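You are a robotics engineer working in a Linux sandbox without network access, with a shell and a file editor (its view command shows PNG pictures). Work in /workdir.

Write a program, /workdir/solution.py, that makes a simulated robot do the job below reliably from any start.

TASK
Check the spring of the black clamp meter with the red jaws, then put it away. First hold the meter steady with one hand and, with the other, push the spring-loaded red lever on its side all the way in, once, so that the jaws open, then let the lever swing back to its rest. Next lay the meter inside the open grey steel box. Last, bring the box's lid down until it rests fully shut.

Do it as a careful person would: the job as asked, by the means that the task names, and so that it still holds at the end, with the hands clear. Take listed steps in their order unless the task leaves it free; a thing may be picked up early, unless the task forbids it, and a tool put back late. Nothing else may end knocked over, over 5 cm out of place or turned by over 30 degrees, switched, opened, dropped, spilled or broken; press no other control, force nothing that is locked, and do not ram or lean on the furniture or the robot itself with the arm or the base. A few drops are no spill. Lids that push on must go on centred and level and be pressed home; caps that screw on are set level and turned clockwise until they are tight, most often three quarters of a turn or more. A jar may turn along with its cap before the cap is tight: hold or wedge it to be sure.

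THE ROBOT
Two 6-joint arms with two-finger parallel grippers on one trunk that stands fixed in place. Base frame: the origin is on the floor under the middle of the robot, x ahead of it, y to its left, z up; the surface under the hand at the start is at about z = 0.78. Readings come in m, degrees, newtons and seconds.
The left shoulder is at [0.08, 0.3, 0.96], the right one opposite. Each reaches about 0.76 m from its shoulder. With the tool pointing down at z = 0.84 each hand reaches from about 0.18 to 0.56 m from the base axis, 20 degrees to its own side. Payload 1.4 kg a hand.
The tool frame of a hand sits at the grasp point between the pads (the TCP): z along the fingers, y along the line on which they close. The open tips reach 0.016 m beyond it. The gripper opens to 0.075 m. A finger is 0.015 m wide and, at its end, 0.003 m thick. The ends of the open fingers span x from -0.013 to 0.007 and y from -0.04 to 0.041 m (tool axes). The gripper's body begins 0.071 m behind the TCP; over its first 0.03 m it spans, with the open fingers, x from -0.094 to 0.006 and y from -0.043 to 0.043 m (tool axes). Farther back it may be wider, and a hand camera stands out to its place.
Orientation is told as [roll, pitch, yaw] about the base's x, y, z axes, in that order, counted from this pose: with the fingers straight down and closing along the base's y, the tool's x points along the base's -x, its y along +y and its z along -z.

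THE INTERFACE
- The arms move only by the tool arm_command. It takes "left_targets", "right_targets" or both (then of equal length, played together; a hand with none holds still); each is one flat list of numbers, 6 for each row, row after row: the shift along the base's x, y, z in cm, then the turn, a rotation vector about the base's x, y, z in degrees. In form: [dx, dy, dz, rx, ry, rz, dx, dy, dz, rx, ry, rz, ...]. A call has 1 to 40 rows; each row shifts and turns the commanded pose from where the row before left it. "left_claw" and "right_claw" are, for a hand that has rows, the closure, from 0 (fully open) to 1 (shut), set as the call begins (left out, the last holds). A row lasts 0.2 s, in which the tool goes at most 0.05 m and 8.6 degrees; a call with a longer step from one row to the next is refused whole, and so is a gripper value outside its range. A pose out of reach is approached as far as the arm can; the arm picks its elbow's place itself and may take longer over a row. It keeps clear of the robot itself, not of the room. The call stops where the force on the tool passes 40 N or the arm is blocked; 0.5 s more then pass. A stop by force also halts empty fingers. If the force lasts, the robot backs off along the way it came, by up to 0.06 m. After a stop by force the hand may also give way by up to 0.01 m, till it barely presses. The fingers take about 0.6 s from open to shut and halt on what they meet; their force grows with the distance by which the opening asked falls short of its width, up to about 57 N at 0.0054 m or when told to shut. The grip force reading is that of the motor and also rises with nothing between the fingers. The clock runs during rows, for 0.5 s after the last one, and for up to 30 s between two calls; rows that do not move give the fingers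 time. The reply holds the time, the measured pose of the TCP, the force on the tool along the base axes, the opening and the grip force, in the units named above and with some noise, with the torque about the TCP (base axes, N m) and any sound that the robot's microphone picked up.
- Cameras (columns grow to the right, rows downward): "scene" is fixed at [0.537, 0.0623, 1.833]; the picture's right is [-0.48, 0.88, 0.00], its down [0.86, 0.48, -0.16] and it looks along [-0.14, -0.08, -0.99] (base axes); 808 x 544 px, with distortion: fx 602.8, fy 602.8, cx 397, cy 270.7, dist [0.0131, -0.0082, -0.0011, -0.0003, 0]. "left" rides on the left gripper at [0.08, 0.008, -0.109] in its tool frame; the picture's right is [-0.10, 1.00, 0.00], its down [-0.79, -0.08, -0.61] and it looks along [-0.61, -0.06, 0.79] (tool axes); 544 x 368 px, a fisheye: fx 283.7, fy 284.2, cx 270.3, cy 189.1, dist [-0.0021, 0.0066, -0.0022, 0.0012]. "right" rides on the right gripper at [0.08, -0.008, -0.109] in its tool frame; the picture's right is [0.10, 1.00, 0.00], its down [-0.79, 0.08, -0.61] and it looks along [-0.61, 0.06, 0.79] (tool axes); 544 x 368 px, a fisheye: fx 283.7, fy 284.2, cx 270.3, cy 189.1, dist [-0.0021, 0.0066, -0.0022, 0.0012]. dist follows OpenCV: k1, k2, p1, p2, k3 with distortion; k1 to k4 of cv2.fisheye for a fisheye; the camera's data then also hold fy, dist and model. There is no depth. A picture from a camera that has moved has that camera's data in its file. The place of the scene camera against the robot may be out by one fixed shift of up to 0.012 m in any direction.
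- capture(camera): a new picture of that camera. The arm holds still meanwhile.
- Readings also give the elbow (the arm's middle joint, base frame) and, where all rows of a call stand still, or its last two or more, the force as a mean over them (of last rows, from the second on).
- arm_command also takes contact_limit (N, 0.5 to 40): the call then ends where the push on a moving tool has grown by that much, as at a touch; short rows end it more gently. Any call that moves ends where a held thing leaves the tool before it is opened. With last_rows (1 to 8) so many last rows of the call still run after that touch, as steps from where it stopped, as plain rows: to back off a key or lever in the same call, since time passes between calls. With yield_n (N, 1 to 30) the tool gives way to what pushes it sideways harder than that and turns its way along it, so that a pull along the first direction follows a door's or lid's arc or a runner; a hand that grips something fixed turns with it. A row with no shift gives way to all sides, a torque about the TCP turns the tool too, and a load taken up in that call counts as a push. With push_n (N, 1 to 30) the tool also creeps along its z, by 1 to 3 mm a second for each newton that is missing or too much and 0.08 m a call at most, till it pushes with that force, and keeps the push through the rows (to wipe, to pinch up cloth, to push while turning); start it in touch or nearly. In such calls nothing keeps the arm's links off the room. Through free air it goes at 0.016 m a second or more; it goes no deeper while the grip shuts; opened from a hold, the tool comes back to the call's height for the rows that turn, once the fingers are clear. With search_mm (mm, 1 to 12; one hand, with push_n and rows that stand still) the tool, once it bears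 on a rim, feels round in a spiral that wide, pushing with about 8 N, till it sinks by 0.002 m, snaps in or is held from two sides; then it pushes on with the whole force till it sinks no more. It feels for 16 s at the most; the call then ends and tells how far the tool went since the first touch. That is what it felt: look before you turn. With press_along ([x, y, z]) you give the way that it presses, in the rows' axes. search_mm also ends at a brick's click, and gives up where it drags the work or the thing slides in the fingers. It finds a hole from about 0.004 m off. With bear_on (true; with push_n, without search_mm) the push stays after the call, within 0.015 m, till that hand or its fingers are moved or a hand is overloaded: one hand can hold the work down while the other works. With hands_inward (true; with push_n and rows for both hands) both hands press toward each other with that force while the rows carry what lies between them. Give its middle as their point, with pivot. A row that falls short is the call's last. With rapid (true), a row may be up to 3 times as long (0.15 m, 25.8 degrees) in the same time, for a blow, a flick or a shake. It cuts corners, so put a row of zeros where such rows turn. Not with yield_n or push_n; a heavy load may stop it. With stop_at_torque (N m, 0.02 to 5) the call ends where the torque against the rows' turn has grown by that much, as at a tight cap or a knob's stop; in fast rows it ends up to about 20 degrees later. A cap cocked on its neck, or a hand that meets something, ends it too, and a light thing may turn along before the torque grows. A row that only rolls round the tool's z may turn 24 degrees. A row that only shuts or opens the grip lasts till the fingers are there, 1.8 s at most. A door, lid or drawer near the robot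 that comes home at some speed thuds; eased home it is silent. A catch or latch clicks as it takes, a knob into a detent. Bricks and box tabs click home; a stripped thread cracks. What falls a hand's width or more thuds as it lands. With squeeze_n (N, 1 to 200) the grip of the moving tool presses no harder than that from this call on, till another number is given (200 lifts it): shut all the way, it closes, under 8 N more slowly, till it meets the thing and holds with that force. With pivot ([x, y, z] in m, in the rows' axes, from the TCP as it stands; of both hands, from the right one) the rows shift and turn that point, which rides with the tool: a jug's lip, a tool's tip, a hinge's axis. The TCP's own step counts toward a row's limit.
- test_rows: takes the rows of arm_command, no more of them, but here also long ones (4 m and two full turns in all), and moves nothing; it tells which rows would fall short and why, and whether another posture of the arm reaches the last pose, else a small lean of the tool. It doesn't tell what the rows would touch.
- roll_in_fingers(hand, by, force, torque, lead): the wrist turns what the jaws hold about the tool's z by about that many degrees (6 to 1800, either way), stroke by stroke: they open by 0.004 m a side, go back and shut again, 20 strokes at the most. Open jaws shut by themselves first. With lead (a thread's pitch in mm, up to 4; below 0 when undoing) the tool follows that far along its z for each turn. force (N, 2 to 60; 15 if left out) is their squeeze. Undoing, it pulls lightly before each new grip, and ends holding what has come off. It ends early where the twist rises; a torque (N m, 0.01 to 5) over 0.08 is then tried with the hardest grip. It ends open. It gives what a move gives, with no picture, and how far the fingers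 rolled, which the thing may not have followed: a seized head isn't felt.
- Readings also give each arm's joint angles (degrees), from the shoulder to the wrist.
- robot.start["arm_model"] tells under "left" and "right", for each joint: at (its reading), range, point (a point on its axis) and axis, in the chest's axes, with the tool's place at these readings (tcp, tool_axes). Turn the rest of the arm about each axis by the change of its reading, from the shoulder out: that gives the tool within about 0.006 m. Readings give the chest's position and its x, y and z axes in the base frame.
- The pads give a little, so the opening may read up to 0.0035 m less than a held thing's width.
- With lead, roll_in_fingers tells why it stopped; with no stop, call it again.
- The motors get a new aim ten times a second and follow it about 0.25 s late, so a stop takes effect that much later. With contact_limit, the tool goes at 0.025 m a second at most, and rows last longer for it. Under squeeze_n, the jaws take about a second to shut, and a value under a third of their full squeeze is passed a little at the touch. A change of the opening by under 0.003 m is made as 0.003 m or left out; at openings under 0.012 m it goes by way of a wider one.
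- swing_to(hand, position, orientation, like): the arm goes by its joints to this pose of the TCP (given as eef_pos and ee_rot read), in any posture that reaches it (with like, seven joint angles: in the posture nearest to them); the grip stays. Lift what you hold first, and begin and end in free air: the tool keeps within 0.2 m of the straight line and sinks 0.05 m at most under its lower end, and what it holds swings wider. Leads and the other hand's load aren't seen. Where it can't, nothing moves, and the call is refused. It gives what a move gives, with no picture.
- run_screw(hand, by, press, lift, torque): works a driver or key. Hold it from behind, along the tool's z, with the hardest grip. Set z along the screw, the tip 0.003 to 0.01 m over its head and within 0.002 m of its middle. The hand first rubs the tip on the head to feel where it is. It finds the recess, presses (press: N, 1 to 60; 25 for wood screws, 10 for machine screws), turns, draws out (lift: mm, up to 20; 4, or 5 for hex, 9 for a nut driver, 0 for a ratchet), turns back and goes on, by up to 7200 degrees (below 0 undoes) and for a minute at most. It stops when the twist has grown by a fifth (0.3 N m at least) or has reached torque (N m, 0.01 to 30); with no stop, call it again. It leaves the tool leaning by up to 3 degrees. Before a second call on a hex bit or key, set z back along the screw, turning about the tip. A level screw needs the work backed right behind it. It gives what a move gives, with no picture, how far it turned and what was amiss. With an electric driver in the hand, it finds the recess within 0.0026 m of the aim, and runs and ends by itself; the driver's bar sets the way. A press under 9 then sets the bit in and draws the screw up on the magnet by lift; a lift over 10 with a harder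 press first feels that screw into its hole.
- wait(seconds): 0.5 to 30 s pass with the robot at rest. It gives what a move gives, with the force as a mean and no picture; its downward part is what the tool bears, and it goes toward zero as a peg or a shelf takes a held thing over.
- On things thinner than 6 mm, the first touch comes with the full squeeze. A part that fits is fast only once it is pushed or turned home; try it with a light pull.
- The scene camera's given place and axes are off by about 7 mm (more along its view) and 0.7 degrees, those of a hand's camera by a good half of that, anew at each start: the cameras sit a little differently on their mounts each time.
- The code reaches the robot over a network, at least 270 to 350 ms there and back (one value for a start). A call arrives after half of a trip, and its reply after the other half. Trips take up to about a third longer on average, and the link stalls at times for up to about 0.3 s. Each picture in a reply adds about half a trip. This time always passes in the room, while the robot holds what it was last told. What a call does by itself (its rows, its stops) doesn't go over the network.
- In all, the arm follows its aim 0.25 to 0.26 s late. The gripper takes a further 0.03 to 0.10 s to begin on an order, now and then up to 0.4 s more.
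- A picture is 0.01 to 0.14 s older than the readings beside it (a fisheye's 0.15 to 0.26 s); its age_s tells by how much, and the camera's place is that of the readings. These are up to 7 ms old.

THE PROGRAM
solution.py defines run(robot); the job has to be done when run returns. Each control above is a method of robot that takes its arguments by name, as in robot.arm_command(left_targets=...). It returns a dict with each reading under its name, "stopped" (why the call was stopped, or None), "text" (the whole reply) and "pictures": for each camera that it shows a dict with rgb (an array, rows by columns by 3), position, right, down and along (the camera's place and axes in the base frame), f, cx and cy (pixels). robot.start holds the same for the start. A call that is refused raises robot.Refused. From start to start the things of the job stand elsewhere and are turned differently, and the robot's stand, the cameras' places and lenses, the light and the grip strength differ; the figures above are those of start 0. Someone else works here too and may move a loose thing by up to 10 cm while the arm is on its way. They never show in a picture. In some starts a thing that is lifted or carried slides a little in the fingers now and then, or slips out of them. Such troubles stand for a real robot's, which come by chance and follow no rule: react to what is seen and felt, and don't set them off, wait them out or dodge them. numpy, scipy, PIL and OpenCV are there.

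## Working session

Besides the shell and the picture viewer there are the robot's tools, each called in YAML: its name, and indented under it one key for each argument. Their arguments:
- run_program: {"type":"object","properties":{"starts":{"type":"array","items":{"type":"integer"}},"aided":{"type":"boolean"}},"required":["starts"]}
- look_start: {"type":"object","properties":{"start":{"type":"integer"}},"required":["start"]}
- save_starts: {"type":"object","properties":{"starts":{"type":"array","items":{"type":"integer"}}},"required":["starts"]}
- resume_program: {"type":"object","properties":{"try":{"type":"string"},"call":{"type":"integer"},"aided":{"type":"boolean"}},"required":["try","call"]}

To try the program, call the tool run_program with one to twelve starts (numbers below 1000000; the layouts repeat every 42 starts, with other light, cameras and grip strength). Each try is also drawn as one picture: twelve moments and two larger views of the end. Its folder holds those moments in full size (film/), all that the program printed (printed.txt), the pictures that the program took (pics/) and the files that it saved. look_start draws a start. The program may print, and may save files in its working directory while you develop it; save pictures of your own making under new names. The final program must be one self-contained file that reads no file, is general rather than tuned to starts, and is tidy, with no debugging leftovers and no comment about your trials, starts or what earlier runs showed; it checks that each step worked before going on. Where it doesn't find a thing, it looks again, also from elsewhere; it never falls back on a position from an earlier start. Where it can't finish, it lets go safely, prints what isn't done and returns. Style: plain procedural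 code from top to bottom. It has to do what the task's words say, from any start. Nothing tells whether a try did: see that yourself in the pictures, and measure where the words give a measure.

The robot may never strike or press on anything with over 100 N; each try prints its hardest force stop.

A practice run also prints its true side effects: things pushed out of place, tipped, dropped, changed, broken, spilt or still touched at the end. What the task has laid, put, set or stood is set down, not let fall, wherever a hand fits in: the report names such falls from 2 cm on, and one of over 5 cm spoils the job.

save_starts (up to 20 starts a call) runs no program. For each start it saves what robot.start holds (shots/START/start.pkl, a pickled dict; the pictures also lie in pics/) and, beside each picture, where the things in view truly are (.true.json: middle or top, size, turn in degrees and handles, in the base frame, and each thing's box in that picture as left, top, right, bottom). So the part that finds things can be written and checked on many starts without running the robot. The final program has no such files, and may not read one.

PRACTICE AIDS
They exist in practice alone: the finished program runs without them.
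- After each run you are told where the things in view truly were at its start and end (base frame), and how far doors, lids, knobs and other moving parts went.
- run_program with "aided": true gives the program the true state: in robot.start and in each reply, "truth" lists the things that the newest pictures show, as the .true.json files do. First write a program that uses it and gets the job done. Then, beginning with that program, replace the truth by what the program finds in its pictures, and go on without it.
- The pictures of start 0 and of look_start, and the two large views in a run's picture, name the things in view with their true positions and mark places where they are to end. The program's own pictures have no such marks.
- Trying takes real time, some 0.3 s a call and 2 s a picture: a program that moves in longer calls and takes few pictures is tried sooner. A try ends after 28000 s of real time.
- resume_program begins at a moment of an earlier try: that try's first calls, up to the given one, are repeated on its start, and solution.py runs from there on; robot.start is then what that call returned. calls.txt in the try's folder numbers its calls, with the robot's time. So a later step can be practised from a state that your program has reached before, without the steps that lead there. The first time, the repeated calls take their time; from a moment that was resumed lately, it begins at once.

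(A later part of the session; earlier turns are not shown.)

```bash
cd /workdir/dev; cat parts/50_clearance.py parts/60_meter_plans.py parts/65_lid_plans.py
```

```text
# ---------------------------------------------------------------- keeping clear
# What the program knows of the bench: the poses of the meter and the box, the lid's angle, the bench's near edge.

world = {"meter": None, "box": None, "lid": LID_OPEN, "lid moved": False, "edge": 0.33}

METER_BALLS = np.array([(x, y, 0, 0.015) for x in np.linspace(-0.0735, 0.0145, 5) for y in (-0.0155, 0.0155)]
                       + [(x, side * y, 0, 0.007) for x, y, _ in JAW[1:] for side in (-1, 1)]
                       + [(*point, LEVER_RADIUS) for point in LEVER[1:]])
LID_HANDLE = (-0.05, -0.008, 0.078), (0.05, 0.008, 0.099)


def room_blocks():
    """Blocks (pose, low corner, high corner) for the robot's plate and the things along the back of the bench."""
    back = shift(world["edge"], 0, TABLE)
    return [(np.eye(4), (-0.2, -0.42, 0.5), (0.13, 0.42, 0.88)), (back, (0.325, -0.7, 0), (1, -0.1, 0.06)),
            (back, (0.36, 0.28, 0), (1, 0.8, 0.1)), (back, (0.43, -1, 0), (1, 1, 0.25))]


def wall_blocks():
    (x, y, z), inner = BOX_BASE[1], np.subtract(BOX_BASE[1], 0.004)
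    return [(world["box"] @ spin(0, 0, turn), low, (x, y, z))
            for turn in (0, 180) for low in ((inner[0], -y, 0), (-x, inner[1], 0))]


def lid_blocks(angle):
    return [(world["box"] @ hinged(BOX, angle), *block) for block in (BOX_LID, LID_HANDLE)]


def open_box_blocks():
    return room_blocks() + wall_blocks() + lid_blocks(world["lid"])


def obstacles(with_meter):
    """All that an arm has to go round."""
    blocks = room_blocks()
    if world["box"] is not None:
        blocks += [(world["box"], *BOX_BASE)] + lid_blocks(world["lid"])
    if with_meter and world["meter"] is not None:
        blocks += [(world["meter"], *METER_BODY), (world["meter"], (-0.015, -0.048, -0.015), (0.087, 0.032, 0.006))]
    return blocks


def clearance(balls, blocks):
    """The least distance from each set of balls to the blocks."""
    balls = balls.astype(np.float32)
    least = np.full(balls.shape[:-1], 1, np.float32)
    for T, low, high in blocks:
        into = inverse(T @ shift(*np.add(low, high) / 2)).astype(np.float32)
        x, y, z = (abs(balls[..., :3] @ into[k, :3] + into[k, 3]) - np.float32(high[k] - low[k]) / 2 for k in range(3))
        outside = np.sqrt(np.maximum(x, 0) ** 2 + np.maximum(y, 0) ** 2 + np.maximum(z, 0) ** 2)
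        least = np.minimum(least, outside + np.minimum(np.maximum(np.maximum(x, y), z), 0))
    return (least - balls[..., 3]).min(-1)


def between(a, b):
    """The least distance between two sets of balls."""
    a, b = a.astype(np.float32), b.astype(np.float32)
    squares = (np.sum(a[..., :3] ** 2, -1)[..., None] + np.sum(b[..., :3] ** 2, -1)[..., None, :]
               - 2 * a[..., :3] @ np.swapaxes(b[..., :3], -1, -2))
    return (np.sqrt(np.maximum(squares, 0)) - a[..., 3:] - b[..., None, :, 3]).min((-1, -2))


def lowest(balls):
    return (balls[..., 2] - balls[..., 3]).min(-1)


def want(value, least, enough):
    """A cost: none from enough on, growing to 1 at least, and infinite short of that."""
    short = (enough - value) / (enough - least)
    return np.where(short > 1, np.inf, np.maximum(short, 0) ** 2)


def reach_cost(hand, T, tool_balls, blocks, least=0.005, enough=0.05):
    """How badly each pose of the tool suits the arm's joints and the room round it."""
    q = joints_for(hand, T)
    cost = want(np.minimum(joint_room(q + [0, 0, 4, 0, 0, 0]), q[..., 2] - JOINT_LOW[2] + 3), 3, 15)
    good = np.isfinite(cost)
    balls = body_balls(hand, q[good], tool_balls)
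    gap = clearance(balls, blocks)
    cost[good] += (2 * want(gap, least, enough) + 4 * want(gap, least, least + 0.008)
                   + want(lowest(balls[..., -14 - len(CAMERA_BALLS):, :]) - TABLE, 0.012, 0.03))
    return cost


def way_out(hand, start, tool_balls, blocks, other_arm):
    """The end of the straight move from start that gains room fastest."""
    ways = unit(vector(*grid(*[np.linspace(-1, 1, 7)] * 2, (0, 0.5, 1, 2))))
    ways = np.vstack([ways * 0.05, ways * 0.1])
    poses = shift(*np.moveaxis(ways[:, None] * np.linspace(0.1, 1, 10)[:, None], -1, 0)) @ start
    q = joints_for(hand, poses)
    balls = body_balls(hand, q, tool_balls)
    gap = np.minimum(clearance(balls, blocks), between(balls[..., ::2, :], other_arm))
    cost = np.exp(-gap / 0.012) + np.exp((TABLE - lowest(balls)) / 0.02) + 0.02 * np.minimum(joint_room(q) - 2, 0) ** 2
    return poses[cost.sum(1).argmin(), -1]


def vantage(hand, mount, point, like, blocks):
    """A pose, near the joint angles like, from which the hand's camera looks down on the point; or None."""
    q = like + np.random.default_rng(0).normal(0, 1, (20000, 6)) * np.linspace(5, 50, 20000)[:, None]
    T = arm_at(hand, q)[0]
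    sight = point - (T @ mount)[:, :3, 3]
    good = ((np.sum(unit(sight) * (T @ mount)[:, :3, 2], 1) > 0.9) & (unit(sight)[:, 2] < -0.55)
            & (abs(np.linalg.norm(sight, axis=1) - 0.33) < 0.1) & (joint_room(q) > 0))
    cost = reach_cost(hand, T[good], hand_balls(OPEN), blocks, 0.035, 0.06) + np.sum((q[good] - like) ** 2, 1) / 900
    return T[good][cost.argmin()] if np.isfinite(cost).any() else None


def route(hand, start, goal, tool_balls, blocks, other_arm, loaded):
    """Poses of the tool on a free way from start to goal, or None. A loaded hand stays low and level if it can."""
    def rate(knots, n):
        s = np.linspace(0, 1, n, endpoint=False)[:, None]
        legs = [knots[:, k, None] * (1 - s) + knots[:, k + 1, None] * s for k in range(4)]
        poses, arm = arm_at(hand, np.concatenate(legs + [knots[:, 4:]], 1))
        balls = np.concatenate([place_balls(poses, tool_balls), arm], -2)
        height = lowest(balls) - TABLE
        gap = np.min([clearance(balls, blocks), height + 0.012, between(balls[..., ::2, :], other_arm) - 0.005], 0)
        least = np.minimum(0.012, gap[:, [0, -1]].min(1, keepdims=True) - 0.003)
        weight = 1 + 6 * (np.maximum(0.055 - gap, 0) / (0.055 - least)) ** 2 + 100 * (gap < least)
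        weight += loaded * (25 * height + 20 * np.sum((poses[..., 2, :3] - goal[2, :3]) ** 2, -1))
        steps = np.linalg.norm(np.diff(place(poses, [NONE, (0.1, 0, -0.1), (-0.1, 0, -0.2)]), axis=1), axis=-1)
        return np.sum(steps.mean(-1) * weight[:, 1:], 1), (gap >= least).all(1), poses

    ends, chance, n = joints_for(hand, np.array([start, goal])), np.random.default_rng(0), 120
    along, turned = np.sort(chance.uniform(-0.15, 1.15, (2, n, 3)), -1).clip(0, 1)[..., None]
    detour = chance.normal(0, 1, (n, 3, 3)) * np.linspace(0, 0.12, n)[:, None, None]
    detour[..., 2] = 1.2 * abs(detour[..., 2])
    vias = arm_at(hand, ends[0] + turned * (ends[1] - ends[0]))[0]
    vias[..., :3, 3] = start[:3, 3] + along * (goal[:3, 3] - start[:3, 3]) + detour
    vias = joints_for(hand, vias)
    for tries in range(14):
        knots = np.insert(np.tile(ends, (n, 1, 1)), [1, 1, 1], vias.clip(JOINT_LOW + 4, JOINT_HIGH - 4), 1)
        knots = knots[np.argsort(rate(knots, 7)[0])[:10]]
        cost, free, poses = rate(knots, 30)
        if free.any() and tries >= 2:
            return poses[np.where(free, cost, np.inf).argmin()]
        vias = np.tile(knots[np.argsort(cost)[:6], 1:4], (n // 6, 1, 1))
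        vias[6:] += chance.normal(0, 1, vias[6:].shape) * chance.uniform(0, 9, (n - 6, 3, 1)) * [0.6, 1, 1, 1, 1, 1]
    return None


# ---------------------------------------------------------------- planning the work on the meter
# Grips and pushes are poses of the tool in the meter's frame. Where a hand cannot do the next step, the meter is
# first carried to a place on the bench where it can.

HELD_GAP, HOLD_FORCE, PUSH_FORCE = 0.06, 10, 12
HOVER, OVER_BENCH, OVER_BOX = 0.06, 0.022, 0.07
PUSH_START, PUSH_HOVER = shift(0.009, -0.028, 0), shift(0.009, -0.055, 0.05)
ROLLS = (0, -6, 6, -12, 12)


def grip_at(turn, pitch, front):
    """Fingers round the meter's body, their tips just off the bench, behind the lever by as much as front tells."""
    T = spin(0, 0, turn) @ DOWN @ spin(0, pitch, 0)
    balls = place_balls(T, finger_balls(OPEN))
    low = balls[balls[:, 2] < lowest(balls) + 0.022]
    return shift(front - (low[:, 0] + low[:, 3]).max(), 0, -0.0095 - lowest(balls)) @ T


def push_at(turn, lean, pitch):
    """Shut fingers whose straight edge holds the middle of the lever all the way in, and what speaks against them.

    The more they lean, the sooner their tip meets the meter's body under the lever.
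    """
    T = spin(lean, 0, 0) @ spin(0, pitch, 0) @ spin(0, 0, turn) @ DOWN
    edge, corner, heel = place(T, [(0.0035, 0, 0.009), (0.007, 0, TIP), (-0.007, 0, TIP)])
    drop = max(corner[2] - heel[2], 0)
    depth = 0.009 - 0.00012 * lean - drop / 2
    cost = ((lean - 6) / 12) ** 2 + (pitch / 50) ** 2 + (drop / 0.005) ** 2
    return shift(0.0002 * lean - 0.005 - edge[0], -0.037 - edge[1], -depth - corner[2]) @ T, cost


GRIPS, GRIP_COSTS = map(np.array, zip(*[
    (grip_at(turn, pitch, front), (pitch / 40) ** 2 + cost)
    for turn, pitches, fronts in ((180, (-30, -15, 0, 15, 30), ((-0.032, 0), (-0.048, 0.3), (-0.064, 2))),
                                  (0, (-30, -15, 0, 15), ((-0.032, 0.3), (-0.048, 2))))
    for pitch in pitches for front, cost in fronts]))
PUSHES, PUSH_COSTS = map(np.array, zip(*[
    push_at(turn, lean, pitch)
    for turn in range(-165, 0, 30) for lean in (6, 14, 22, 30) for pitch in (-15, 0, 15, 30)]))
# Ways that have gone wrong, each as (where the thing lay, what kind of way, hand, number); they count as dearer.
mishaps = []


def worry(thing, kind, count):
    """The added cost of each way of this kind (last index) with each hand (first index) where the thing lies now."""
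    cost = np.zeros((2, count))
    for at, what, hand, number in mishaps:
        if what == kind and near(at, world[thing], 0.015, 10):
            cost[HANDS.index(hand), number] += 1.5
    return cost


def leaning(grip, roll):
    """The grip with the hand leaning to one side."""
    T = shift(*grip[:3, 3]) @ spin(roll, 0, 0) @ shift(*-grip[:3, 3]) @ grip
    upright, leant = lowest(place_balls(np.array([grip, T]), finger_balls(OPEN)))
    return shift(0, 0, upright - leant - 0.0002 * abs(roll)) @ T


def grip_costs(places, roll=0, up=HOVER, enough=0.05):
    """The cost of each grip (last index) with each hand (first index) on the meter at each of its places."""
    T = places[:, None] @ np.array([leaning(grip, roll) for grip in GRIPS])
    costs = [[reach_cost(hand, shift(0, 0, z) @ T, hand_balls(OPEN), open_box_blocks(), enough=enough)
              for z in (0, up)] for hand in HANDS]
    return np.max(costs, 1) + GRIP_COSTS + (roll / 7) ** 2


def check_costs(places, grips):
    """The cost of holding the meter and pushing its lever, by place, holding hand, grip and push."""
    gaps = between(place_balls(GRIPS, hand_balls(HELD_GAP))[:, None], place_balls(PUSHES, hand_balls(0)))
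    pair = 2 * want(gaps, 0.01, 0.03) + PUSH_COSTS
    usable, blocks = np.isfinite(pair).any(0), obstacles(False)
    total = np.full((len(places), 2) + pair.shape, np.inf)
    for k, (holder, pusher) in enumerate(OTHER.items()):
        held = np.isfinite(grips[k]).any(1)
        push = np.full((len(places), len(PUSHES)), np.inf)
        push[np.ix_(held, usable)] = np.max(
            [reach_cost(pusher, places[held, None] @ stage @ PUSHES[usable], hand_balls(gap), blocks)
             for stage, gap in ((np.eye(4), 0), (PUSH_START, 0), (PUSH_HOVER, OPEN))], 0)
        i, p = np.nonzero(np.isfinite(push))
        T = places[i] @ PUSHES[p]
        aim = joints_for(pusher, T) + strain(pusher, T, PUSH_FORCE * places[i, :3, 1], T[:, :3, 3])
        push[i, p] += want(joint_room(aim + [0, 0, 8, 0, 0, 0]), 0, 6)
        holding = body_balls(holder, joints_for(holder, places[i, None] @ GRIPS), PALM_BALLS[::3])
        arms = between(holding, body_balls(pusher, aim, PALM_BALLS[::3])[:, None])
        total[i, k, :, p] = grips[k, i] + pair[:, p].T + push[i, p, None] + 3 * want(arms, 0.015, 0.05)
    return total


def bench_places():
    """Places for the meter on the free bench, and what speaks against each."""
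    x, y, yaw = grid(world["edge"] + np.arange(0.04, 0.23, 0.02), np.arange(-0.3, 0.31, 0.025), range(0, 360, 15))
    places = shift(x, y, METER_Z) @ spin(0, 0, yaw)
    balls = place_balls(places, METER_BALLS)
    cost = (want(clearance(balls, obstacles(False)), 0.025, 0.06)
            + want(balls[:, :10, 0].min(1) - world["edge"], 0.02, 0.045))
    return places[np.isfinite(cost)], cost[np.isfinite(cost)]


def box_places():
    """Places for the meter in the box, and the cost of each grip with each hand there."""
    x, y, yaw, turn, roll = grid(np.arange(-0.03, 0.031, 0.015), np.arange(-0.03, 0.031, 0.015),
                                 np.arange(-30, 31, 10), (0, 180), (-16, -8, 0, 8, 16))
    places = (world["box"] @ shift(x, y, 0.019 + 0.022 * np.sin(np.radians(abs(roll))))
              @ spin(0, 0, yaw + turn) @ spin(roll, 0, 0))
    cost = 2 * want(clearance(place_balls(places, METER_BALLS), wall_blocks()), 0.008, 0.025) + (roll / 10) ** 2
    places, cost = places[np.isfinite(cost)], cost[np.isfinite(cost)]
    return places, grip_costs(places, up=OVER_BOX, enough=0.03) + cost[:, None]


def carry_costs(grips, ends):
    """The cost from each place on, if the meter is carried away from it and set down at one of the ends."""
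    return 1.5 + (grips + ends.min(1, keepdims=True)).min((0, 2))


def by_stages(grips, wary, onward):
    """The cost from each place on, if the meter may first be carried to other places on the bench."""
    for _ in range(2):
        onward = np.minimum(onward, carry_costs(grips, grips + (wary + onward)[:, None]))
    return onward


def next_step(checked):
    """The next thing to do with the meter, or None.

    It is either ("check", holding hand, grip's number, push's number) or ("carry", hand, grip's number, roll, place).
    """
    places, wary = bench_places()
    places, wary = np.concatenate([world["meter"][None], places]), np.r_[np.inf, wary]
    grips, shunned = grip_costs(places), worry("meter", "grip", len(GRIPS))
    inside, ends = box_places()
    onward = by_stages(grips, wary, carry_costs(grips, ends))
    if not checked:
        check = check_costs(places, grips)
        check[0] += shunned[..., None] + worry("meter", "push", len(PUSHES))[:, None]
        stay = 2 * check.min((1, 2, 3)) + np.minimum(onward, 20)
        onward = by_stages(grips, wary, stay)
        if np.isfinite(stay[0]) and stay[0] <= onward[0] + 1:
            k, g, p = np.unravel_index(check[0].argmin(), check[0].shape)
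            return "check", HANDS[k], g, p
        inside, ends = inside[:0], ends[:, :0]
    far = 0.5 * np.linalg.norm(places[:, :2, 3] - places[0, :2, 3], axis=1)
    takes = np.array([grip_costs(places[:1], roll) for roll in ROLLS]) + shunned[:, None]
    total = takes.min(0) + np.concatenate([ends, grips + (wary + onward + far)[:, None]], 1)
    if np.isinf(total.min()):
        return None
    k, i, g = np.unravel_index(total.argmin(), total.shape)
    return "carry", HANDS[k], g, ROLLS[takes[:, k, 0, g].argmin()], np.concatenate([inside, places])[i]


# ---------------------------------------------------------------- planning the way of the lid
# The open fingers go round the lid's edge: one tips it forward, the other takes its weight and lets it down.

LID_ANGLES = (96, 88, 79, 70, 60, 50, 40, 30, 21, 12)
LID_ENTRY, LID_EXIT = 0.06, 0.05
# Places on the lid's lower edge, in the shut box's frame: z points into the lid and y up.
LID_EDGES = ([shift(x, -0.083, 0.054) @ spin(0, 0, 180) @ spin(90, 0, 0) for x in (-0.085, 0, 0.085)]
             + [shift(0.124 * side, y, 0.054) @ spin(0, 0, -90 * side) @ spin(90, 0, 0)
                for side in (-1, 1) for y in (-0.05, -0.02)])


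def lid_holds(edge, flip):
    """Poses of the tool, in the shut box's frame, in which the lid rests on one finger, and the cost of each.

    The second cost counts while the other finger has to push the lid.
    """
    dip, skew, twist, depth = grid(range(-24, 49, 12), range(-60, 61, 15), (-24, -12, 0, 12, 24), (0.028, 0.04, 0.054))
    T = (edge @ spin(dip, 0, 0) @ spin(0, skew, 0) @ spin(0, 0, twist + 90 - 90 * flip)
         @ shift(0.003, flip * OPEN / 2, depth - TIP))
    fingers, lid = finger_balls(OPEN), [(np.eye(4), *block) for block in (BOX_LID, LID_HANDLE)]
    lower = fingers[:, 1] * flip < 0
    for _ in range(2):
        T = shift(0, 0, clearance(place_balls(T, fingers[lower]), lid)) @ T
    tips = place(T, [(0, -flip * OPEN / 2, TIP), (0, flip * OPEN / 2, TIP)])
    radius = np.linalg.norm((tips - BOX["hinge"][0])[..., 1:], axis=-1)
    overlap = np.minimum(BOX["hinge"][0][1] - BOX_LID[0][1] - radius, BOX_LID[1][0] - abs(tips[..., 0]))
    cost = (2 * want(overlap[:, 0], 0.013, 0.025)
            + 2 * want(clearance(place_balls(T, fingers[~lower]), lid), 0.006, 0.02)
            + 2 * want(clearance(place_balls(T, np.vstack([PALM_BALLS, CAMERA_BALLS])), lid), 0.012, 0.03)
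            + (twist / 50) ** 2)
    good = np.isfinite(cost)
    return T[good], cost[good], 2 * want(overlap[good, 1], 0.013, 0.028)


def lid_way(hand, edge, holds, cost, pushing):
    """The cost of the best way of this hand through these holds, and its poses from entry to exit."""
    box, room = world["box"], room_blocks() + [(world["box"], *BOX_BASE)]
    total, stages, best = np.zeros(1), [], (np.inf, None)
    for angle in LID_ANGLES:
        lid = box @ hinged(BOX, angle)
        T, here = lid @ holds, cost + (pushing if 55 < angle < 90 else 0)
        if stages:
            cosine = (T[:, :3, :3].reshape(-1, 9) @ stages[-1][0][:, :3, :3].reshape(-1, 9).T - 1) / 2
            ways = total + np.where(cosine > np.cos(np.radians(21)), 8 * (1 - cosine), np.inf)
            before, here = ways.argmin(1), here + ways.min(1)
        else:
            before = np.zeros(len(T), int)
            entry = T @ shift(0, 0, np.linspace(0, -LID_ENTRY, 3))[:, None]
            here = here + 2 * reach_cost(hand, entry, hand_balls(OPEN), lid_blocks(LID_OPEN), 0.009, 0.024).max(0)
        go = np.flatnonzero(np.isfinite(here))
        here[go] += reach_cost(hand, T[go], hand_balls(OPEN), room, 0.005, 0.015)
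        go = np.flatnonzero(np.isfinite(here))
        behind = body_balls(hand, joints_for(hand, T[go]), CAMERA_BALLS)
        here[go] += want(clearance(behind, lid_blocks(angle) + lid_blocks(min(angle + 15, LID_OPEN))), 0.012, 0.04)
        go = np.flatnonzero(np.isfinite(here))
        if not len(go):
            break
        total = here[go]
        stages.append((T[go], before[go]))
        if angle < 55:
            exits = shift(*-LID_EXIT * (lid @ edge)[:3, 2]) @ T[go]
            ends = total + reach_cost(hand, exits, hand_balls(OPEN), room, 0.005, 0.015) + 0.8 * angle
            if ends.min() < best[0]:
                k = ends.argmin()
                way = [exits[k]]
                for poses, earlier in reversed(stages):
                    way, k = [poses[k]] + way, earlier[k]
                best = ends.min(), [way[0] @ shift(0, 0, -LID_ENTRY)] + way
    return best


def plan_lid():
    """The hand that lets the lid down, the number of its way and the tool's poses in the box's frame; or None."""
    plans, ways = [], [(edge, flip) for edge in LID_EDGES for flip in (-1, 1)]
    shunned = worry("box", "lid", len(ways))
    for number, (edge, flip) in enumerate(ways):
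        holds = lid_holds(edge, flip)
        for k, hand in enumerate(HANDS):
            cost, way = lid_way(hand, edge, *holds)
            plans.append((cost + 3 * shunned[k, number], hand, number, way))
    _, hand, number, way = min(plans, key=lambda plan: plan[0])
    return None if way is None else (hand, number, inverse(world["box"]) @ np.array(way))
```

```bash
cd /workdir/dev; cat parts/40_vision.py debug.py build.py
```

```text
# ---------------------------------------------------------------- vision

FAR = 5.0


def make_view(picture, camera, robot_balls):
    """A picture with its camera's pose, its colour maps and, for each pixel, how far off the robot shows in it."""
    view = dict(picture, camera=camera)
    rgb = cv2.GaussianBlur(picture["rgb"].astype(np.float32), (0, 0), 0.7)
    light = rgb.mean(2)
    reach = np.full(light.shape, FAR, np.float32)
    balls = place_balls(inverse(camera), robot_balls)
    balls = balls[balls[:, 2] > 0.02, None]
    across, turn = unit(np.cross(balls[..., :3], (0.6, 0.8, 0))), np.linspace(0, 2 * np.pi, 13)[:-1, None]
    rings = np.cos(turn) * across + np.sin(turn) * np.cross(unit(balls[..., :3]), across)
    rings, distances = project(view, balls[..., :3] + balls[..., 3:] * rings), np.linalg.norm(balls[:, 0, :3], axis=1)
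    for k in np.argsort(-distances):
        cv2.fillConvexPoly(reach, np.round(rings[k]).astype(np.int32), float(distances[k]))
    reach[:2], reach[-2:], reach[:, :2], reach[:, -2:] = 0, 0, 0, 0
    r, g, b = np.moveaxis(np.log(cv2.GaussianBlur(rgb, (0, 0), 0.6) + 6), 2, 0)
    warm, hue = r - b, r + b - 2 * g
    wood = (reach == FAR) & (light > 60) & (light < 235) & (warm > 0.14) & (warm < 0.65) & (abs(hue + 0.14) < 0.16)
    level, warmth, tint = 130.0, 0.38, -0.13
    if wood.mean() > 0.02:
        level, warmth, tint = np.percentile(light[wood], 65), np.percentile(warm[wood], 60), np.median(hue[wood])
    off_steel = np.hypot(warm - warmth + 0.32, 0.5 * (hue - tint - 0.11))
    view["reach"], view["wood"] = reach, wood.astype(np.float32)
    view["maps"] = np.stack([np.clip((r - g - (warmth + tint) / 2 - 0.1) / 0.7, 0, 1),
                             np.clip(light / level, 0, 1.5),
                             np.clip(1.6 - 1.6 * light / level, 0, 1.6),
                             np.clip(1.15 - off_steel / 0.25, 0, 1)], -1).astype(np.float32)
    return view


def project(view, points):
    """Pixels of points in the camera's frame."""
    k, (x, y, z) = view["dist"], np.moveaxis(points, -1, 0)
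    if view["model"] == "fisheye":
        r = np.hypot(x, y) + 1e-12
        t = np.arctan2(r, z)
        t2 = np.minimum(t * t, 2.5)
        s = t * (1 + t2 * (k[0] + t2 * (k[1] + t2 * (k[2] + t2 * k[3])))) / r
        u, v = x * s, y * s
    else:
        x, y = x / np.maximum(z, 0.01), y / np.maximum(z, 0.01)
        r2 = np.minimum(x * x + y * y, 2.0)
        s = 1 + r2 * (k[0] + r2 * (k[1] + r2 * k[4]))
        u = x * s + 2 * k[2] * x * y + k[3] * (r2 + 2 * x * x)
        v = y * s + k[2] * (r2 + 2 * y * y) + 2 * k[3] * x * y
    return np.stack([u * view["f"] + view["cx"], v * view["fy"] + view["cy"]], -1)


def sample(image, pixels):
    return cv2.remap(image, pixels.astype(np.float32), None, cv2.INTER_LINEAR)


def shows(view, pixels, distance=FAR - 1):
    """Whether the pixels are in the picture and clear of the robot up to that distance."""
    return cv2.remap(view["reach"], pixels.astype(np.float32), None, cv2.INTER_NEAREST) > distance


def crosses(origin, rays, low, high):
    """Where rays from the origin enter a block, in lengths of each ray; infinite where they miss it."""
    rays = np.where(abs(rays) < 1e-9, 1e-9, rays)
    a, b = (np.array(low) - origin) / rays, (np.array(high) - origin) / rays
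    enter, leave = np.minimum(a, b).max(-1), np.maximum(a, b).min(-1)
    return np.where((enter < leave) & (leave > 0), enter, np.inf)


def outline(view, model, T, angle):
    """The model's visible edges: points in its frame, which move, colours, normals in the picture, free distance.

    A dark or grey edge does not show against the robot either.
    """
    edges = np.vstack([model["edges"]] * 2)
    sign = np.repeat([1, -1], len(model["edges"]))[:, None]
    moves, colour, seen = edges[:, 14] > 0, edges[:, 13].astype(int), inverse(view["camera"]) @ T
    eyes = inverse(seen)[:3, 3], inverse(seen @ hinged(model, angle))[:3, 3]
    across = np.cross(edges[:, 3:6], unit(edges[:, :3] - np.where(moves[:, None], eyes[1], eyes[0])))
    outward = sign * unit(across)
    points = edges[:, :3] + edges[:, 12:13] * outward
    keep = (np.sum(outward * edges[:, 6:9], 1) >= 0) & (np.sum(outward * edges[:, 9:12], 1) >= 0)
    keep &= np.linalg.norm(across, axis=1) > 0.3
    beside = posed(model, points + 0.0015 * outward, moves, angle)
    for low, high, block_moves in model["blocks"]:
        local = place(hinged(model, -angle * block_moves), beside) - eyes[block_moves]
        entry = crosses(eyes[block_moves], local, np.add(low, 0.001), np.subtract(high, 0.001))
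        keep &= np.where(colour == STEEL, np.isinf(entry) | (moves == block_moves), entry > 1)
    inside, ahead = (place(seen, posed(model, p, moves, angle)) for p in (points, points + 0.001 * edges[:, 3:6]))
    pixels = project(view, inside)
    normals = unit(project(view, ahead) - pixels)[:, ::-1] * [1, -1]
    normals *= np.sign(np.sum(normals * (project(view, place(seen, beside)) - pixels), 1))[:, None]
    distance = np.where(colour < DARK, np.linalg.norm(inside, axis=1), FAR - 1)
    keep &= (inside[:, 2] > 0.02) & shows(view, pixels[None], distance)[0]
    return points[keep], moves[keep], colour[keep], normals[keep], distance[keep]


def posed(model, points, moves, angle):
    return np.where(moves[:, None], place(hinged(model, angle), points), points)


def contrast(step):
    """The step in each colour map from inside an edge to outside it, and the same for an edge of any colour."""
    return np.concatenate([step, np.maximum(step[..., [STEEL]], 1.3 * abs(step[..., [BRIGHT]]))], -1)


def find_edges(view, pixels, normals, colour, distance, span):
    """How far along its normal each edge lies in the picture, and how clear it is (0 to 1)."""
    steps = np.arange(-span - 2, span + 2.1, 0.5)
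    across = pixels[:, None] + steps[:, None] * normals[:, None]
    sideways = normals[:, None, ::-1] * [1, -1]
    values = sum(sample(view["maps"], across + k * sideways) for k in (-1.2, 0, 1.2)) / 3
    free, steps, rows = shows(view, across, distance[:, None]), steps[3:-3], np.arange(len(pixels))
    drop = contrast(values[:, :-6] - values[:, 6:])[rows, :, colour] * (free[:, :-6] & free[:, 6:])
    peak = (drop[:, 1:-1] >= drop[:, :-2]) & (drop[:, 1:-1] > drop[:, 2:])
    best = 1 + np.argmax(peak * drop[:, 1:-1] * np.exp(-0.5 * (steps[1:-1] / span) ** 2), 1)
    before, top, after = (drop[rows, best + k] for k in (-1, 0, 1))
    exact = np.clip((before - after) / np.minimum(2 * (before - 2 * top + after), -1e-6), -1, 1)
    return steps[best] + 0.5 * exact, np.clip((top - 0.08) / 0.22, 0, 1) * peak[rows, best - 1]


def moved(guess, x):
    """The guess's pose and hinge angle, changed by seven numbers that count in its spreads."""
    x = np.moveaxis(x * guess["spread"], -1, 0)
    change = guess["pivot"] @ shift(*x[:3]) @ spin(*x[3:6]) @ inverse(guess["pivot"])
    return change @ guess["pose"], guess["angle"] + x[6]


def fit(view, model, guess, x, spans):
    """Moves the model until its outline lies on the picture's edges, searching ever nearer to it."""
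    def pixels_at(x):
        T, angle = moved(guess, x)
        return project(view, place(inverse(view["camera"]) @ T, posed(model, points, moves, angle)))

    match, moves = np.zeros(0), np.zeros(0, bool)
    for span in spans:
        points, moves, colour, normals, distance = outline(view, model, *moved(guess, x))
        if len(points) < 12:
            match = np.zeros(len(points))
            break
        pixels = pixels_at(x)
        offset, clear = find_edges(view, pixels, normals, colour, distance, span)
        J = np.stack([np.sum((pixels_at(x + 0.01 * e) - pixels) * normals, 1) / 0.01 for e in np.eye(7)], 1)
        step, noise = np.zeros(7), 1.5 + span / 2
        for scale in (1, 0.6, 0.4, 0.3, 0.3):
            weight = clear / (1 + ((offset - J @ step) / (scale * span)) ** 2) ** 2 / noise ** 2
            step = np.linalg.solve(J.T @ (weight[:, None] * J) + np.eye(7), J.T @ (weight * offset) - x)
        x, match = x + step, clear * (abs(offset - J @ step) < 1.5)
    T, angle = moved(guess, x)
    return {"pose": T, "angle": angle, "points": len(match), "match": match.sum() / max(len(match), 1),
            "moving": match[moves].sum(), "score": match.sum() - 0.3 * len(match) - x @ x}


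def locate(view, model, T, angle, spread, pivot=None, span=10):
    """The best fit of the model near the pose T and the hinge angle.

    spread tells how far they may be out: x, y, z and three turns in the pivot's frame, and the hinge angle.
    """
    guess = {"pose": T, "angle": angle, "spread": np.array(spread), "pivot": T if pivot is None else pivot}
    trials = np.random.default_rng(0).normal(0, 1.2, (3000, 7)) * [1, 1, 1, 1, 1, 1, 0]
    trials[0] = 0
    points, moves, colour, normals, distance = outline(view, model, T, angle)
    best = []
    if len(points) >= 12:
        seen = inverse(view["camera"]) @ moved(guess, trials)[0]
        pixels = project(view, place(seen, posed(model, points, moves, angle)))
        maps, each = cv2.GaussianBlur(view["maps"], (0, 0), span / 3), np.arange(len(points))
        step = contrast(sample(maps, pixels - span / 2 * normals) - sample(maps, pixels + span / 2 * normals))
        best = np.argsort(-np.sum(np.clip(step[:, each, colour], -0.1, 0.4) * shows(view, pixels, distance), 1))[:3]
    spans = [s for s in (12, 8, 5, 3, 2, 2) if s <= span]
    return max((fit(view, model, guess, trials[k], spans) for k in [0, *best]), key=lambda found: found["score"])


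def top_view(view, T, half, cell):
    """The colour maps laid on the x-y plane of T, and where that plane can be seen."""
    x, y = np.meshgrid(*(cell * np.arange(-round(h / cell), round(h / cell) + 1) for h in half))
    points = place(inverse(view["camera"]) @ T, vector(x, y, 0))
    pixels = project(view, points)
    return sample(view["maps"], pixels), shows(view, pixels) & (points[..., 2] > 0.02), x, y


def bench_edge(view):
    """How far ahead of the robot the wooden top begins."""
    x, y = np.meshgrid(np.arange(0.18, 0.54, 0.004), np.arange(-0.6, 0.6, 0.004))
    pixels = project(view, place(inverse(view["camera"]), vector(x, y, TABLE)))
    seen = shows(view, pixels)
    share = np.sum(sample(view["wood"] * view["maps"][..., BRIGHT], pixels) * seen, 0) / np.maximum(seen.sum(0), 1)
    return x[0, 7 + np.argmax(np.convolve(share, np.repeat([1, -1], 7), "valid"))]


def best_matches(maps, patterns, x, y, T):
    """The poses on the plane of T at which the patterns, each given with its yaw, score highest; no two alike."""
    hits, poses = [], []
    for yaw, pattern in patterns:
        score = sum(cv2.filter2D(m.astype(np.float32), -1, p.astype(np.float32), borderType=cv2.BORDER_CONSTANT)
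                    for m, p in zip(maps, pattern))
        for _ in range(2):
            at = np.unravel_index(np.argmax(score), score.shape)
            hits.append((score[at], x[at], y[at], yaw))
            score[np.hypot(x - x[at], y - y[at]) < 0.06] = -np.inf
    for _, u, v, yaw in sorted(hits, reverse=True):
        found = T @ shift(u, v, 0) @ spin(0, 0, yaw)
        if len(poses) < 6 and not any(near(found, other, 0.04, 25) for other in poses):
            poses.append(found)
    return poses


def meter_pattern(yaw, cell):
    """What the meter looks like from above: weights for the red map and for the dark one."""
    x, y = np.meshgrid(*[cell * np.arange(-round(0.105 / cell), round(0.105 / cell) + 1)] * 2)
    p = place(spin(0, 0, -yaw), vector(x, y, 0))[..., :2]
    body, dial = (np.max(np.maximum(np.array(low[:2]) - p, p - high[:2]), -1) for low, high in (METER_BODY, METER_DIAL))
    rods = METER["edges"][METER["edges"][:, 13] == RED, :2]
    rod = np.linalg.norm(p[..., None, :] - rods, axis=-1).min(-1)
    around = (np.minimum(body, rod - 0.005) < 0.014) & (body > 0.004) & (rod > 0.009)
    red, black, white = (rod < 0.0055) & (body > 0), (body < 0) & (dial > 0.002), dial < -0.002
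    return (1.5 * red / red.sum() - around / around.sum() - black / black.sum(),
            black / black.sum() - 0.5 * white / white.sum() - 0.5 * around / around.sum())


def search_meter(view, T, half, yaws):
    """Looks for the meter on the plane of T, within half a window's width and length of it."""
    cell = 0.003
    maps, seen, x, y = top_view(view, T @ shift(0, 0, 0.008), np.add(half, 0.09), cell)
    dark = np.clip(2.5 * maps[..., DARK] - 1.9, 0, 1)
    patterns = ((yaw, meter_pattern(yaw, cell)) for yaw in yaws)
    return best_matches([maps[..., RED] * seen, (dark - 0.4) * seen], patterns, x, y, T)


def box_pattern(view, T, yaw, angle, cell):
    """The box's silhouette on the plane of T, as the camera would see it there, with a rim round it."""
    n = round(0.3 / cell)
    eye, shape = (inverse(T) @ view["camera"])[:3, 3], np.zeros((2 * n + 1, 2 * n + 1), np.uint8)
    for low, high, moves in BOX["blocks"]:
        at = shift(0, 0, TABLE - T[2, 3]) @ spin(0, 0, yaw) @ hinged(BOX, angle * moves)
        rays = place(at, vector(*grid(*zip(np.maximum(low, (-1, -1, 0.045)), high)))) - eye
        flat = eye[:2] - rays[:, :2] * eye[2] / rays[:, 2:]
        cv2.fillConvexPoly(shape, cv2.convexHull(np.round(flat / cell + n).astype(np.int32)), 1)
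    rim = cv2.dilate(shape, np.ones((7, 7), np.uint8)) - shape
    return [(shape - 1.0 * rim) * cell ** 2 / 0.042]


def search_box(view, T, half, angle):
    cell = 0.005
    T = levelled(T, TABLE + 0.05)
    maps, seen, x, y = top_view(view, T, np.add(half, 0.22), cell)
    steel = maps[..., STEEL] * np.clip(5 * maps[..., BRIGHT] - 1.25, 0, 1) * (maps[..., BRIGHT] < 1.45)
    dim = maps[..., STEEL] * (maps[..., BRIGHT] < 0.45)
    patterns = ((yaw, box_pattern(view, T, yaw, angle, cell)) for yaw in range(0, 360, 5))
    found = best_matches([np.maximum(2 * steel - 1, 0.8 * dim - 1) * seen], patterns, x, y, T)
    return [levelled(T, TABLE) for T in found]


# ================= development only
import pickle,warnings,time,traceback
warnings.simplefilter('ignore')
np.set_printoptions(precision=1,suppress=True,linewidth=200)
LOG=[];OUT=open('trace.txt','w')
def say(*a): print(*a,file=OUT,flush=True)
def _err(A,B): return np.round(np.r_[(A[:3,3]-B[:3,3])*1000,spin_of(A@inverse(B))],1)
TRUTH={}
def _truth(r):
    for t in r.get('truth',[]):
        if t['name']=='clamp meter': TRUTH['meter']=shift(*t['centre'])@spin(0,0,t['yaw']);TRUTH['tilt']=t.get('tilt')
        if t['name']=='cash box' and 'centre' in t: TRUTH['box']=shift(*t['centre'][:2],TABLE)@spin(0,0,t['yaw']);TRUTH['btilt']=t.get('tilt')
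        if t['name']=='cash box lid': TRUTH['lid']=t['now']
        if t['name']=='clamp meter jaw lever': TRUTH['lever']=t['now']
def _p(T): return '(%d %d %d y%d)'%(*np.round(1000*T[:3,3]),round(yaw_of(T)))
class Spy:
    def __init__(s,robot): s.r=robot;s.start=robot.start;s.Refused=robot.Refused;s.n=0;_truth(robot.start)
    def __getattr__(s,name):
        def f(**kw):
            state={'world':pickle.dumps(world),'hands':pickle.dumps(hands),'done':dict(done),'shift':dict(offsets),'reading':link['reading']}
            r=getattr(s.r,name)(**kw);s.n+=1;_truth(r)
            keep=dict(r,pictures={c:dict(p,rgb=cv2.imencode('.png',p['rgb'])[1]) for c,p in r.get('pictures',{}).items()})
            state['reading']={k:v for k,v in state['reading'].items() if k!='pictures'}
            LOG.append({'n':s.n,'name':name,'kw':kw,'reply':keep,'truth':dict(TRUTH),**state})
            extra=[l for l in r['text'].split('\n') if l and not any(l.startswith(k) for k in ('t:','left_','right_','chest','left joints','right joints','pic','['))]
            if name=='capture':
                say(s.n,'cap',kw['camera'],*(('lever',TRUTH.get('lever'),'lid',TRUTH.get('lid'),'M',_p(TRUTH['meter']),TRUTH['tilt'],'B',_p(TRUTH['box']),TRUTH['btilt']) if 'meter' in TRUTH and 'box' in TRUTH else ()))
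            else:
                h='left' if 'left_targets' in kw else 'right'
                say(s.n,'t%.0f'%r['t'],h[0],len(kw.get(h+'_targets',[]))//6,r['stopped'] or '',np.array(r[h+'_eef_pos'])*1000,'F',np.array(r[h+'_force']),'gap %.1f'%(1000*r[h+'_finger_gap']),' '.join(extra)[:150])
            return r
        return f
_adopt=adopt
def adopt(hand,offset,twist):
    _adopt(hand,offset,twist)
    say('  adopt',hand,'offset',1000*offset,'twist',twist,'mount %.2f'%hands[hand]['mount_match'])
_locate=locate
def locate(view,model,*a,**k):
    f=_locate(view,model,*a,**k)
    if LOG: LOG[-1].setdefault('fits',[]).append(('meter' if model is METER else 'box' if model is BOX or model is BOX_CLOSE else 'fingers',view['camera'],f))
    return f
_best_of=best_of
def _wrap(name,after):
    inner=globals()[name]
    def f(*a,**k):
        n=len(LOG)
        try: r=inner(*a,**k)
        except Setback as e:
            say('  !!',name,e);raise
        finally:
            for e in LOG[n:] if name in('spot','survey','check_load','lever_angle','lid_angle') else []:
                for kind in('meter','box'):
                    F=[x[2] for x in e.get('fits',[]) if x[0]==kind]
                    if F:
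                        b=_best_of(F);say('  fit',e['n'],kind,'%.2f/%d a%.1f mv%d n%d'%(b['match'],b['points'],b['angle'],b['moving'],len(F)))
        if after: after(r,*a)
        return r
    globals()[name]=f
def _step(r,*a):
    if r is None: return say('== NONE')
    m='== check %s g%d p%d'%r[1:] if r[0]=='check' else '== carry %s g%d roll%d to %s%s'%(*r[1:4],_p(r[4]),' BOX' if in_box(r[4]) else '')
    say(m,'from',_p(world['meter']))
_wrap('spot',None);_wrap('survey',lambda r,*a:say('  survey missing',r,'edge %.3f'%world['edge'],*[_p(world[k]) for k in('meter','box') if world[k] is not None]))
_wrap('check_load',lambda r,h:say('  load',_err(inverse(hands[h]['load']),np.eye(4))[:3],'tilt %.1f'%tilt_of(tool(h)@hands[h]['load'])))
_wrap('lever_angle',lambda r,h:say('  angle %.1f'%r,'true',TRUTH.get('lever'),'pusher at',(inverse(world['meter'])@tool(OTHER[h]))[:3,3]*1000))
_wrap('lid_angle',lambda r,h:say('  lidangle %.1f'%r,'true',TRUTH.get('lid')));_wrap('next_step',_step);_wrap('next_move',None);_wrap('stand_back',None)
_wrap('plan_lid',lambda r:say('== lid',r and (r[0],r[1],len(r[2]))))
_run=run
def run(robot):
    try: _run(Spy(robot))
    finally: pickle.dump(LOG,open('log.pkl','wb'))
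"""build.py [RUN:CALL] [extra files]: RUN:CALL embeds the program's state as it was before the next call"""
import glob,sys,pickle,base64
src=''.join(open(f).read() for f in sorted(glob.glob('/workdir/dev/parts/*.py')))
for f in sys.argv[1:]:
    if ':' in f:
        run,n=f.split(':');L=pickle.load(open(glob.glob(f'/workdir/runs/{run}*')[0]+'/log.pkl','rb'))
        e=[e for e in L if e['n']==int(n)+1][0]
        b=base64.b64encode(pickle.dumps((pickle.loads(e['world']),pickle.loads(e['hands']),e['shift'],e.get('done',{}),e['reading'] and {k:v for k,v in e['reading'].items() if k not in('pictures','truth','arm_model')}))).decode()
        src+=f'\nimport pickle,base64\ndef restore_state(robot):\n    w,h,s,d,r=pickle.loads(base64.b64decode({b!r}));world.update(w);done.update(d)\n    for k in h: hands[k].update(h[k])\n    link.update(robot=robot,reading=r);offsets.update(s)\n'
    else: src+='\n'+open('/workdir/dev/'+f).read()
open('/workdir/solution.py','w').write(src.rstrip()+'\n')
compile(src,'solution.py','exec')
```

run_program:
  starts: [0,10,17,28]
  aided: true

```text
start 0: the program ran to its end; ended at 326 s after 168 calls; force stops 0; side effects: none; picture: runs/022_start0/film.png
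truly, at the start (base frame, m): clamp meter middle [0.496, -0.248, 0.795], turned 83.0 degrees; clamp meter jaw lever middle [0.527, -0.206, 0.795], turned to -0.0 degrees (shut 0.0, open 24.0); cash box top [0.568, 0.152, 0.784], turned 89.0 degrees; cash box lid middle [0.438, 0.155, 0.914], turned to 105.0 degrees (shut 0.0, open 105.0); cash box middle [0.568, 0.152, 0.806], turned 89.0 degrees; bit case latch middle [0.692, -0.411, 0.825], turned to -0.0 degrees (shut 0.0, open 100.0); bit case lid middle [0.814, -0.397, 0.835], turned to -0.0 degrees (shut 0.0, open 100.0); wooden bit case middle [0.81, -0.398, 0.804], turned -83.0 degrees
truly, at the end (base frame, m): clamp meter middle [0.568, 0.151, 0.799], turned 109.0 degrees; clamp meter jaw lever middle [0.578, 0.203, 0.799], turned to -0.0 degrees (shut 0.0, open 24.0); cash box top [0.568, 0.151, 0.784], turned 88.0 degrees; cash box lid middle [0.57, 0.151, 0.856], turned to -0.0 degrees (shut 0.0, open 105.0)
truly, parts that move: clamp meter jaw lever turns from 0 (shut) to 24 (open) degrees: -0 at the start, -0 to 20.5 on the way, -0 at the end; cash box lid turns from 0 (shut) to 105 (open) degrees: 105 at the start, -0 to 105 on the way, -0 at the end; bit case latch turns from 0 (shut) to 100 (open) degrees: -0 at the start, -0 to -0 on the way, -0 at the end; bit case lid turns from 0 (shut) to 100 (open) degrees: -0 at the start, -0 to -0 on the way, -0 at the end; inner red case latch turns from 0 (shut) to 110 (open) degrees: 0 at the start, 0 to 0 on the way, 0 at the end
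Note: the left hand was stopped (stopped in row 3 (left hand): the arm was blocked; the commanded pose is now the measured one)
Done: the spring is checked and the meter is shut in the box.

start 10: the program ran to its end; ended at 289 s after 148 calls; force stops 0; side effects: none; picture: runs/022_start10/film.png
truly, at the start (base frame, m): clamp meter middle [0.436, -0.093, 0.795], turned 135.0 degrees; clamp meter jaw lever middle [0.422, -0.042, 0.795], turned to -0.0 degrees (shut 0.0, open 24.0); cash box top [0.394, 0.249, 0.784], turned -91.0 degrees; cash box lid middle [0.524, 0.247, 0.914], turned to 105.0 degrees (shut 0.0, open 105.0); cash box middle [0.394, 0.249, 0.806], turned -91.0 degrees; bit case latch middle [0.642, -0.411, 0.825], turned to -0.0 degrees (shut 0.0, open 100.0); inner red case latch middle [0.691, 0.426, 0.864], turned to 0.0 degrees (shut 0.0, open 110.0); bit case lid middle [0.764, -0.397, 0.835], turned to -0.0 degrees (shut 0.0, open 100.0); wooden bit case middle [0.76, -0.398, 0.804], turned -83.0 degrees; grinding point middle [0.813, -0.28, 0.813], turned -84.0 degrees; grinding point middle [0.815, -0.298, 0.813], turned -83.0 degrees; grinding point middle [0.818, -0.316, 0.813], turned -83.0 degrees; grinding point middle [0.82, -0.334, 0.813], turned -83.0 degrees; grinding point middle [0.826, -0.389, 0.813], turned -83.0 degrees; grinding point middle [0.828, -0.407, 0.813], turned -83.0 degrees
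truly, at the end (base frame, m): clamp meter middle [0.397, 0.233, 0.799], turned 99.0 degrees; clamp meter jaw lever middle [0.415, 0.283, 0.799], turned to -0.0 degrees (shut 0.0, open 24.0); cash box top [0.394, 0.249, 0.784], turned -91.0 degrees; cash box lid middle [0.392, 0.249, 0.856], turned to -0.0 degrees (shut 0.0, open 105.0); cash box middle [0.394, 0.249, 0.806], turned -91.0 degrees; bit case latch middle [0.642, -0.411, 0.825], turned to -0.0 degrees (shut 0.0, open 100.0)
truly, parts that move: clamp meter jaw lever turns from 0 (shut) to 24 (open) degrees: -0 at the start, -0 to 24 on the way, -0 at the end; cash box lid turns from 0 (shut) to 105 (open) degrees: 105 at the start, -0 to 105 on the way, -0 at the end; bit case latch turns from 0 (shut) to 100 (open) degrees: -0 at the start, -0 to -0 on the way, -0 at the end; inner red case latch turns from 0 (shut) to 110 (open) degrees: 0 at the start, 0 to 0 on the way, 0 at the end; bit case lid turns from 0 (shut) to 100 (open) degrees: -0 at the start, -0 to -0 on the way, -0 at the end; carton end flap turns from -70 (shut) to 40 (open) degrees: -0.1 at the start, -0.1 to -0.1 on the way, -0.1 at the end; carton bottom flap turns from -100 (shut) to 30 (open) degrees: 0.1 at the start, 0.1 to 0.1 on the way, 0.1 at the end; carton top flap turns from -60 (shut) to 65 (open) degrees: 0 at the start, 0 to 0 on the way, 0 at the end
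Done: the spring is checked and the meter is shut in the box.

start 17: the program ran to its end; ended at 360 s after 186 calls; force stops 0; side effects: none; picture: runs/022_start17/film.png
truly, at the start (base frame, m): clamp meter middle [0.541, -0.233, 0.795], turned -170.0 degrees; clamp meter jaw lever middle [0.491, -0.215, 0.795], turned to -0.0 degrees (shut 0.0, open 24.0); cash box top [0.576, 0.144, 0.784], turned 30.0 degrees; cash box lid middle [0.511, 0.257, 0.914], turned to 105.0 degrees (shut 0.0, open 105.0); cash box middle [0.576, 0.144, 0.806], turned 30.0 degrees; bit case latch middle [0.792, -0.461, 0.825], turned to -0.0 degrees (shut 0.0, open 100.0)
truly, at the end (base frame, m): clamp meter middle [0.574, 0.147, 0.799], turned 29.0 degrees; clamp meter jaw lever middle [0.626, 0.147, 0.799], turned to -0.0 degrees (shut 0.0, open 24.0); cash box top [0.576, 0.144, 0.784], turned 30.0 degrees; cash box lid middle [0.577, 0.142, 0.856], turned to -0.0 degrees (shut 0.0, open 105.0)
truly, parts that move: clamp meter jaw lever turns from 0 (shut) to 24 (open) degrees: -0 at the start, -0 to 21.9 on the way, -0 at the end; cash box lid turns from 0 (shut) to 105 (open) degrees: 105 at the start, -0 to 105 on the way, -0 at the end; bit case latch turns from 0 (shut) to 100 (open) degrees: -0 at the start, -0 to -0 on the way, -0 at the end; bit case lid turns from 0 (shut) to 100 (open) degrees: -0 at the start, -0 to -0 on the way, -0 at the end; inner red case latch turns from 0 (shut) to 110 (open) degrees: 0 at the start, 0 to 0 on the way, 0 at the end
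Setback: the meter is not where it was expected
Note: the left hand was stopped (stopped in row 4 (left hand): the arm was blocked; the commanded pose is now the measured one)
Done: the spring is checked and the meter is shut in the box.

start 28: the program ran to its end; ended at 459 s after 244 calls; force stops 0; side effects: none; picture: runs/022_start28/film.png
truly, at the start (base frame, m): clamp meter middle [0.531, -0.108, 0.795], turned -11.0 degrees; clamp meter jaw lever middle [0.571, -0.142, 0.795], turned to -0.0 degrees (shut 0.0, open 24.0); cash box top [0.615, 0.133, 0.784], turned 109.0 degrees; cash box lid middle [0.492, 0.09, 0.914], turned to 105.0 degrees (shut 0.0, open 105.0); cash box middle [0.615, 0.133, 0.806], turned 109.0 degrees; bit case latch middle [0.742, -0.411, 0.825], turned to -0.0 degrees (shut 0.0, open 100.0); inner red case latch middle [0.791, 0.426, 0.864], turned to 0.0 degrees (shut 0.0, open 110.0)
truly, at the end (base frame, m): clamp meter middle [0.634, 0.143, 0.799], turned -71.0 degrees; cash box lid middle [0.617, 0.134, 0.856], turned to -0.0 degrees (shut 0.0, open 105.0)
truly, parts that move: clamp meter jaw lever turns from 0 (shut) to 24 (open) degrees: -0 at the start, -0 to 20.4 on the way, -0 at the end; cash box lid turns from 0 (shut) to 105 (open) degrees: 105 at the start, -0 to 105 on the way, -0 at the end; bit case latch turns from 0 (shut) to 100 (open) degrees: -0 at the start, -0 to -0 on the way, -0 at the end; inner red case latch turns from 0 (shut) to 110 (open) degrees: 0 at the start, 0 to 0 on the way, 0 at the end; bit case lid turns from 0 (shut) to 100 (open) degrees: -0 at the start, -0 to -0 on the way, -0 at the end; carton bottom flap turns from -100 (shut) to 30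 (open) degrees: 0.1 at the start, 0.1 to 0.1 on the way, 0.1 at the end; carton end flap turns from -70 (shut) to 40 (open) degrees: -0.1 at the start, -0.1 to -0.1 on the way, -0.1 at the end; red case lid turns from 0 (shut) to 100 (open) degrees: -0 at the start, -0 to -0 on the way, -0 at the end
Note: the left hand was stopped (stopped in row 4 (left hand): the arm was blocked; the commanded pose is now the measured one)
Setback: the lever did not go in
Note: the left hand was stopped (stopped in row 4 (left hand): the arm was blocked; the commanded pose is now the measured one)
Setback: the left hand does not see the box
Done: the spring is checked and the meter is shut in the box.
```

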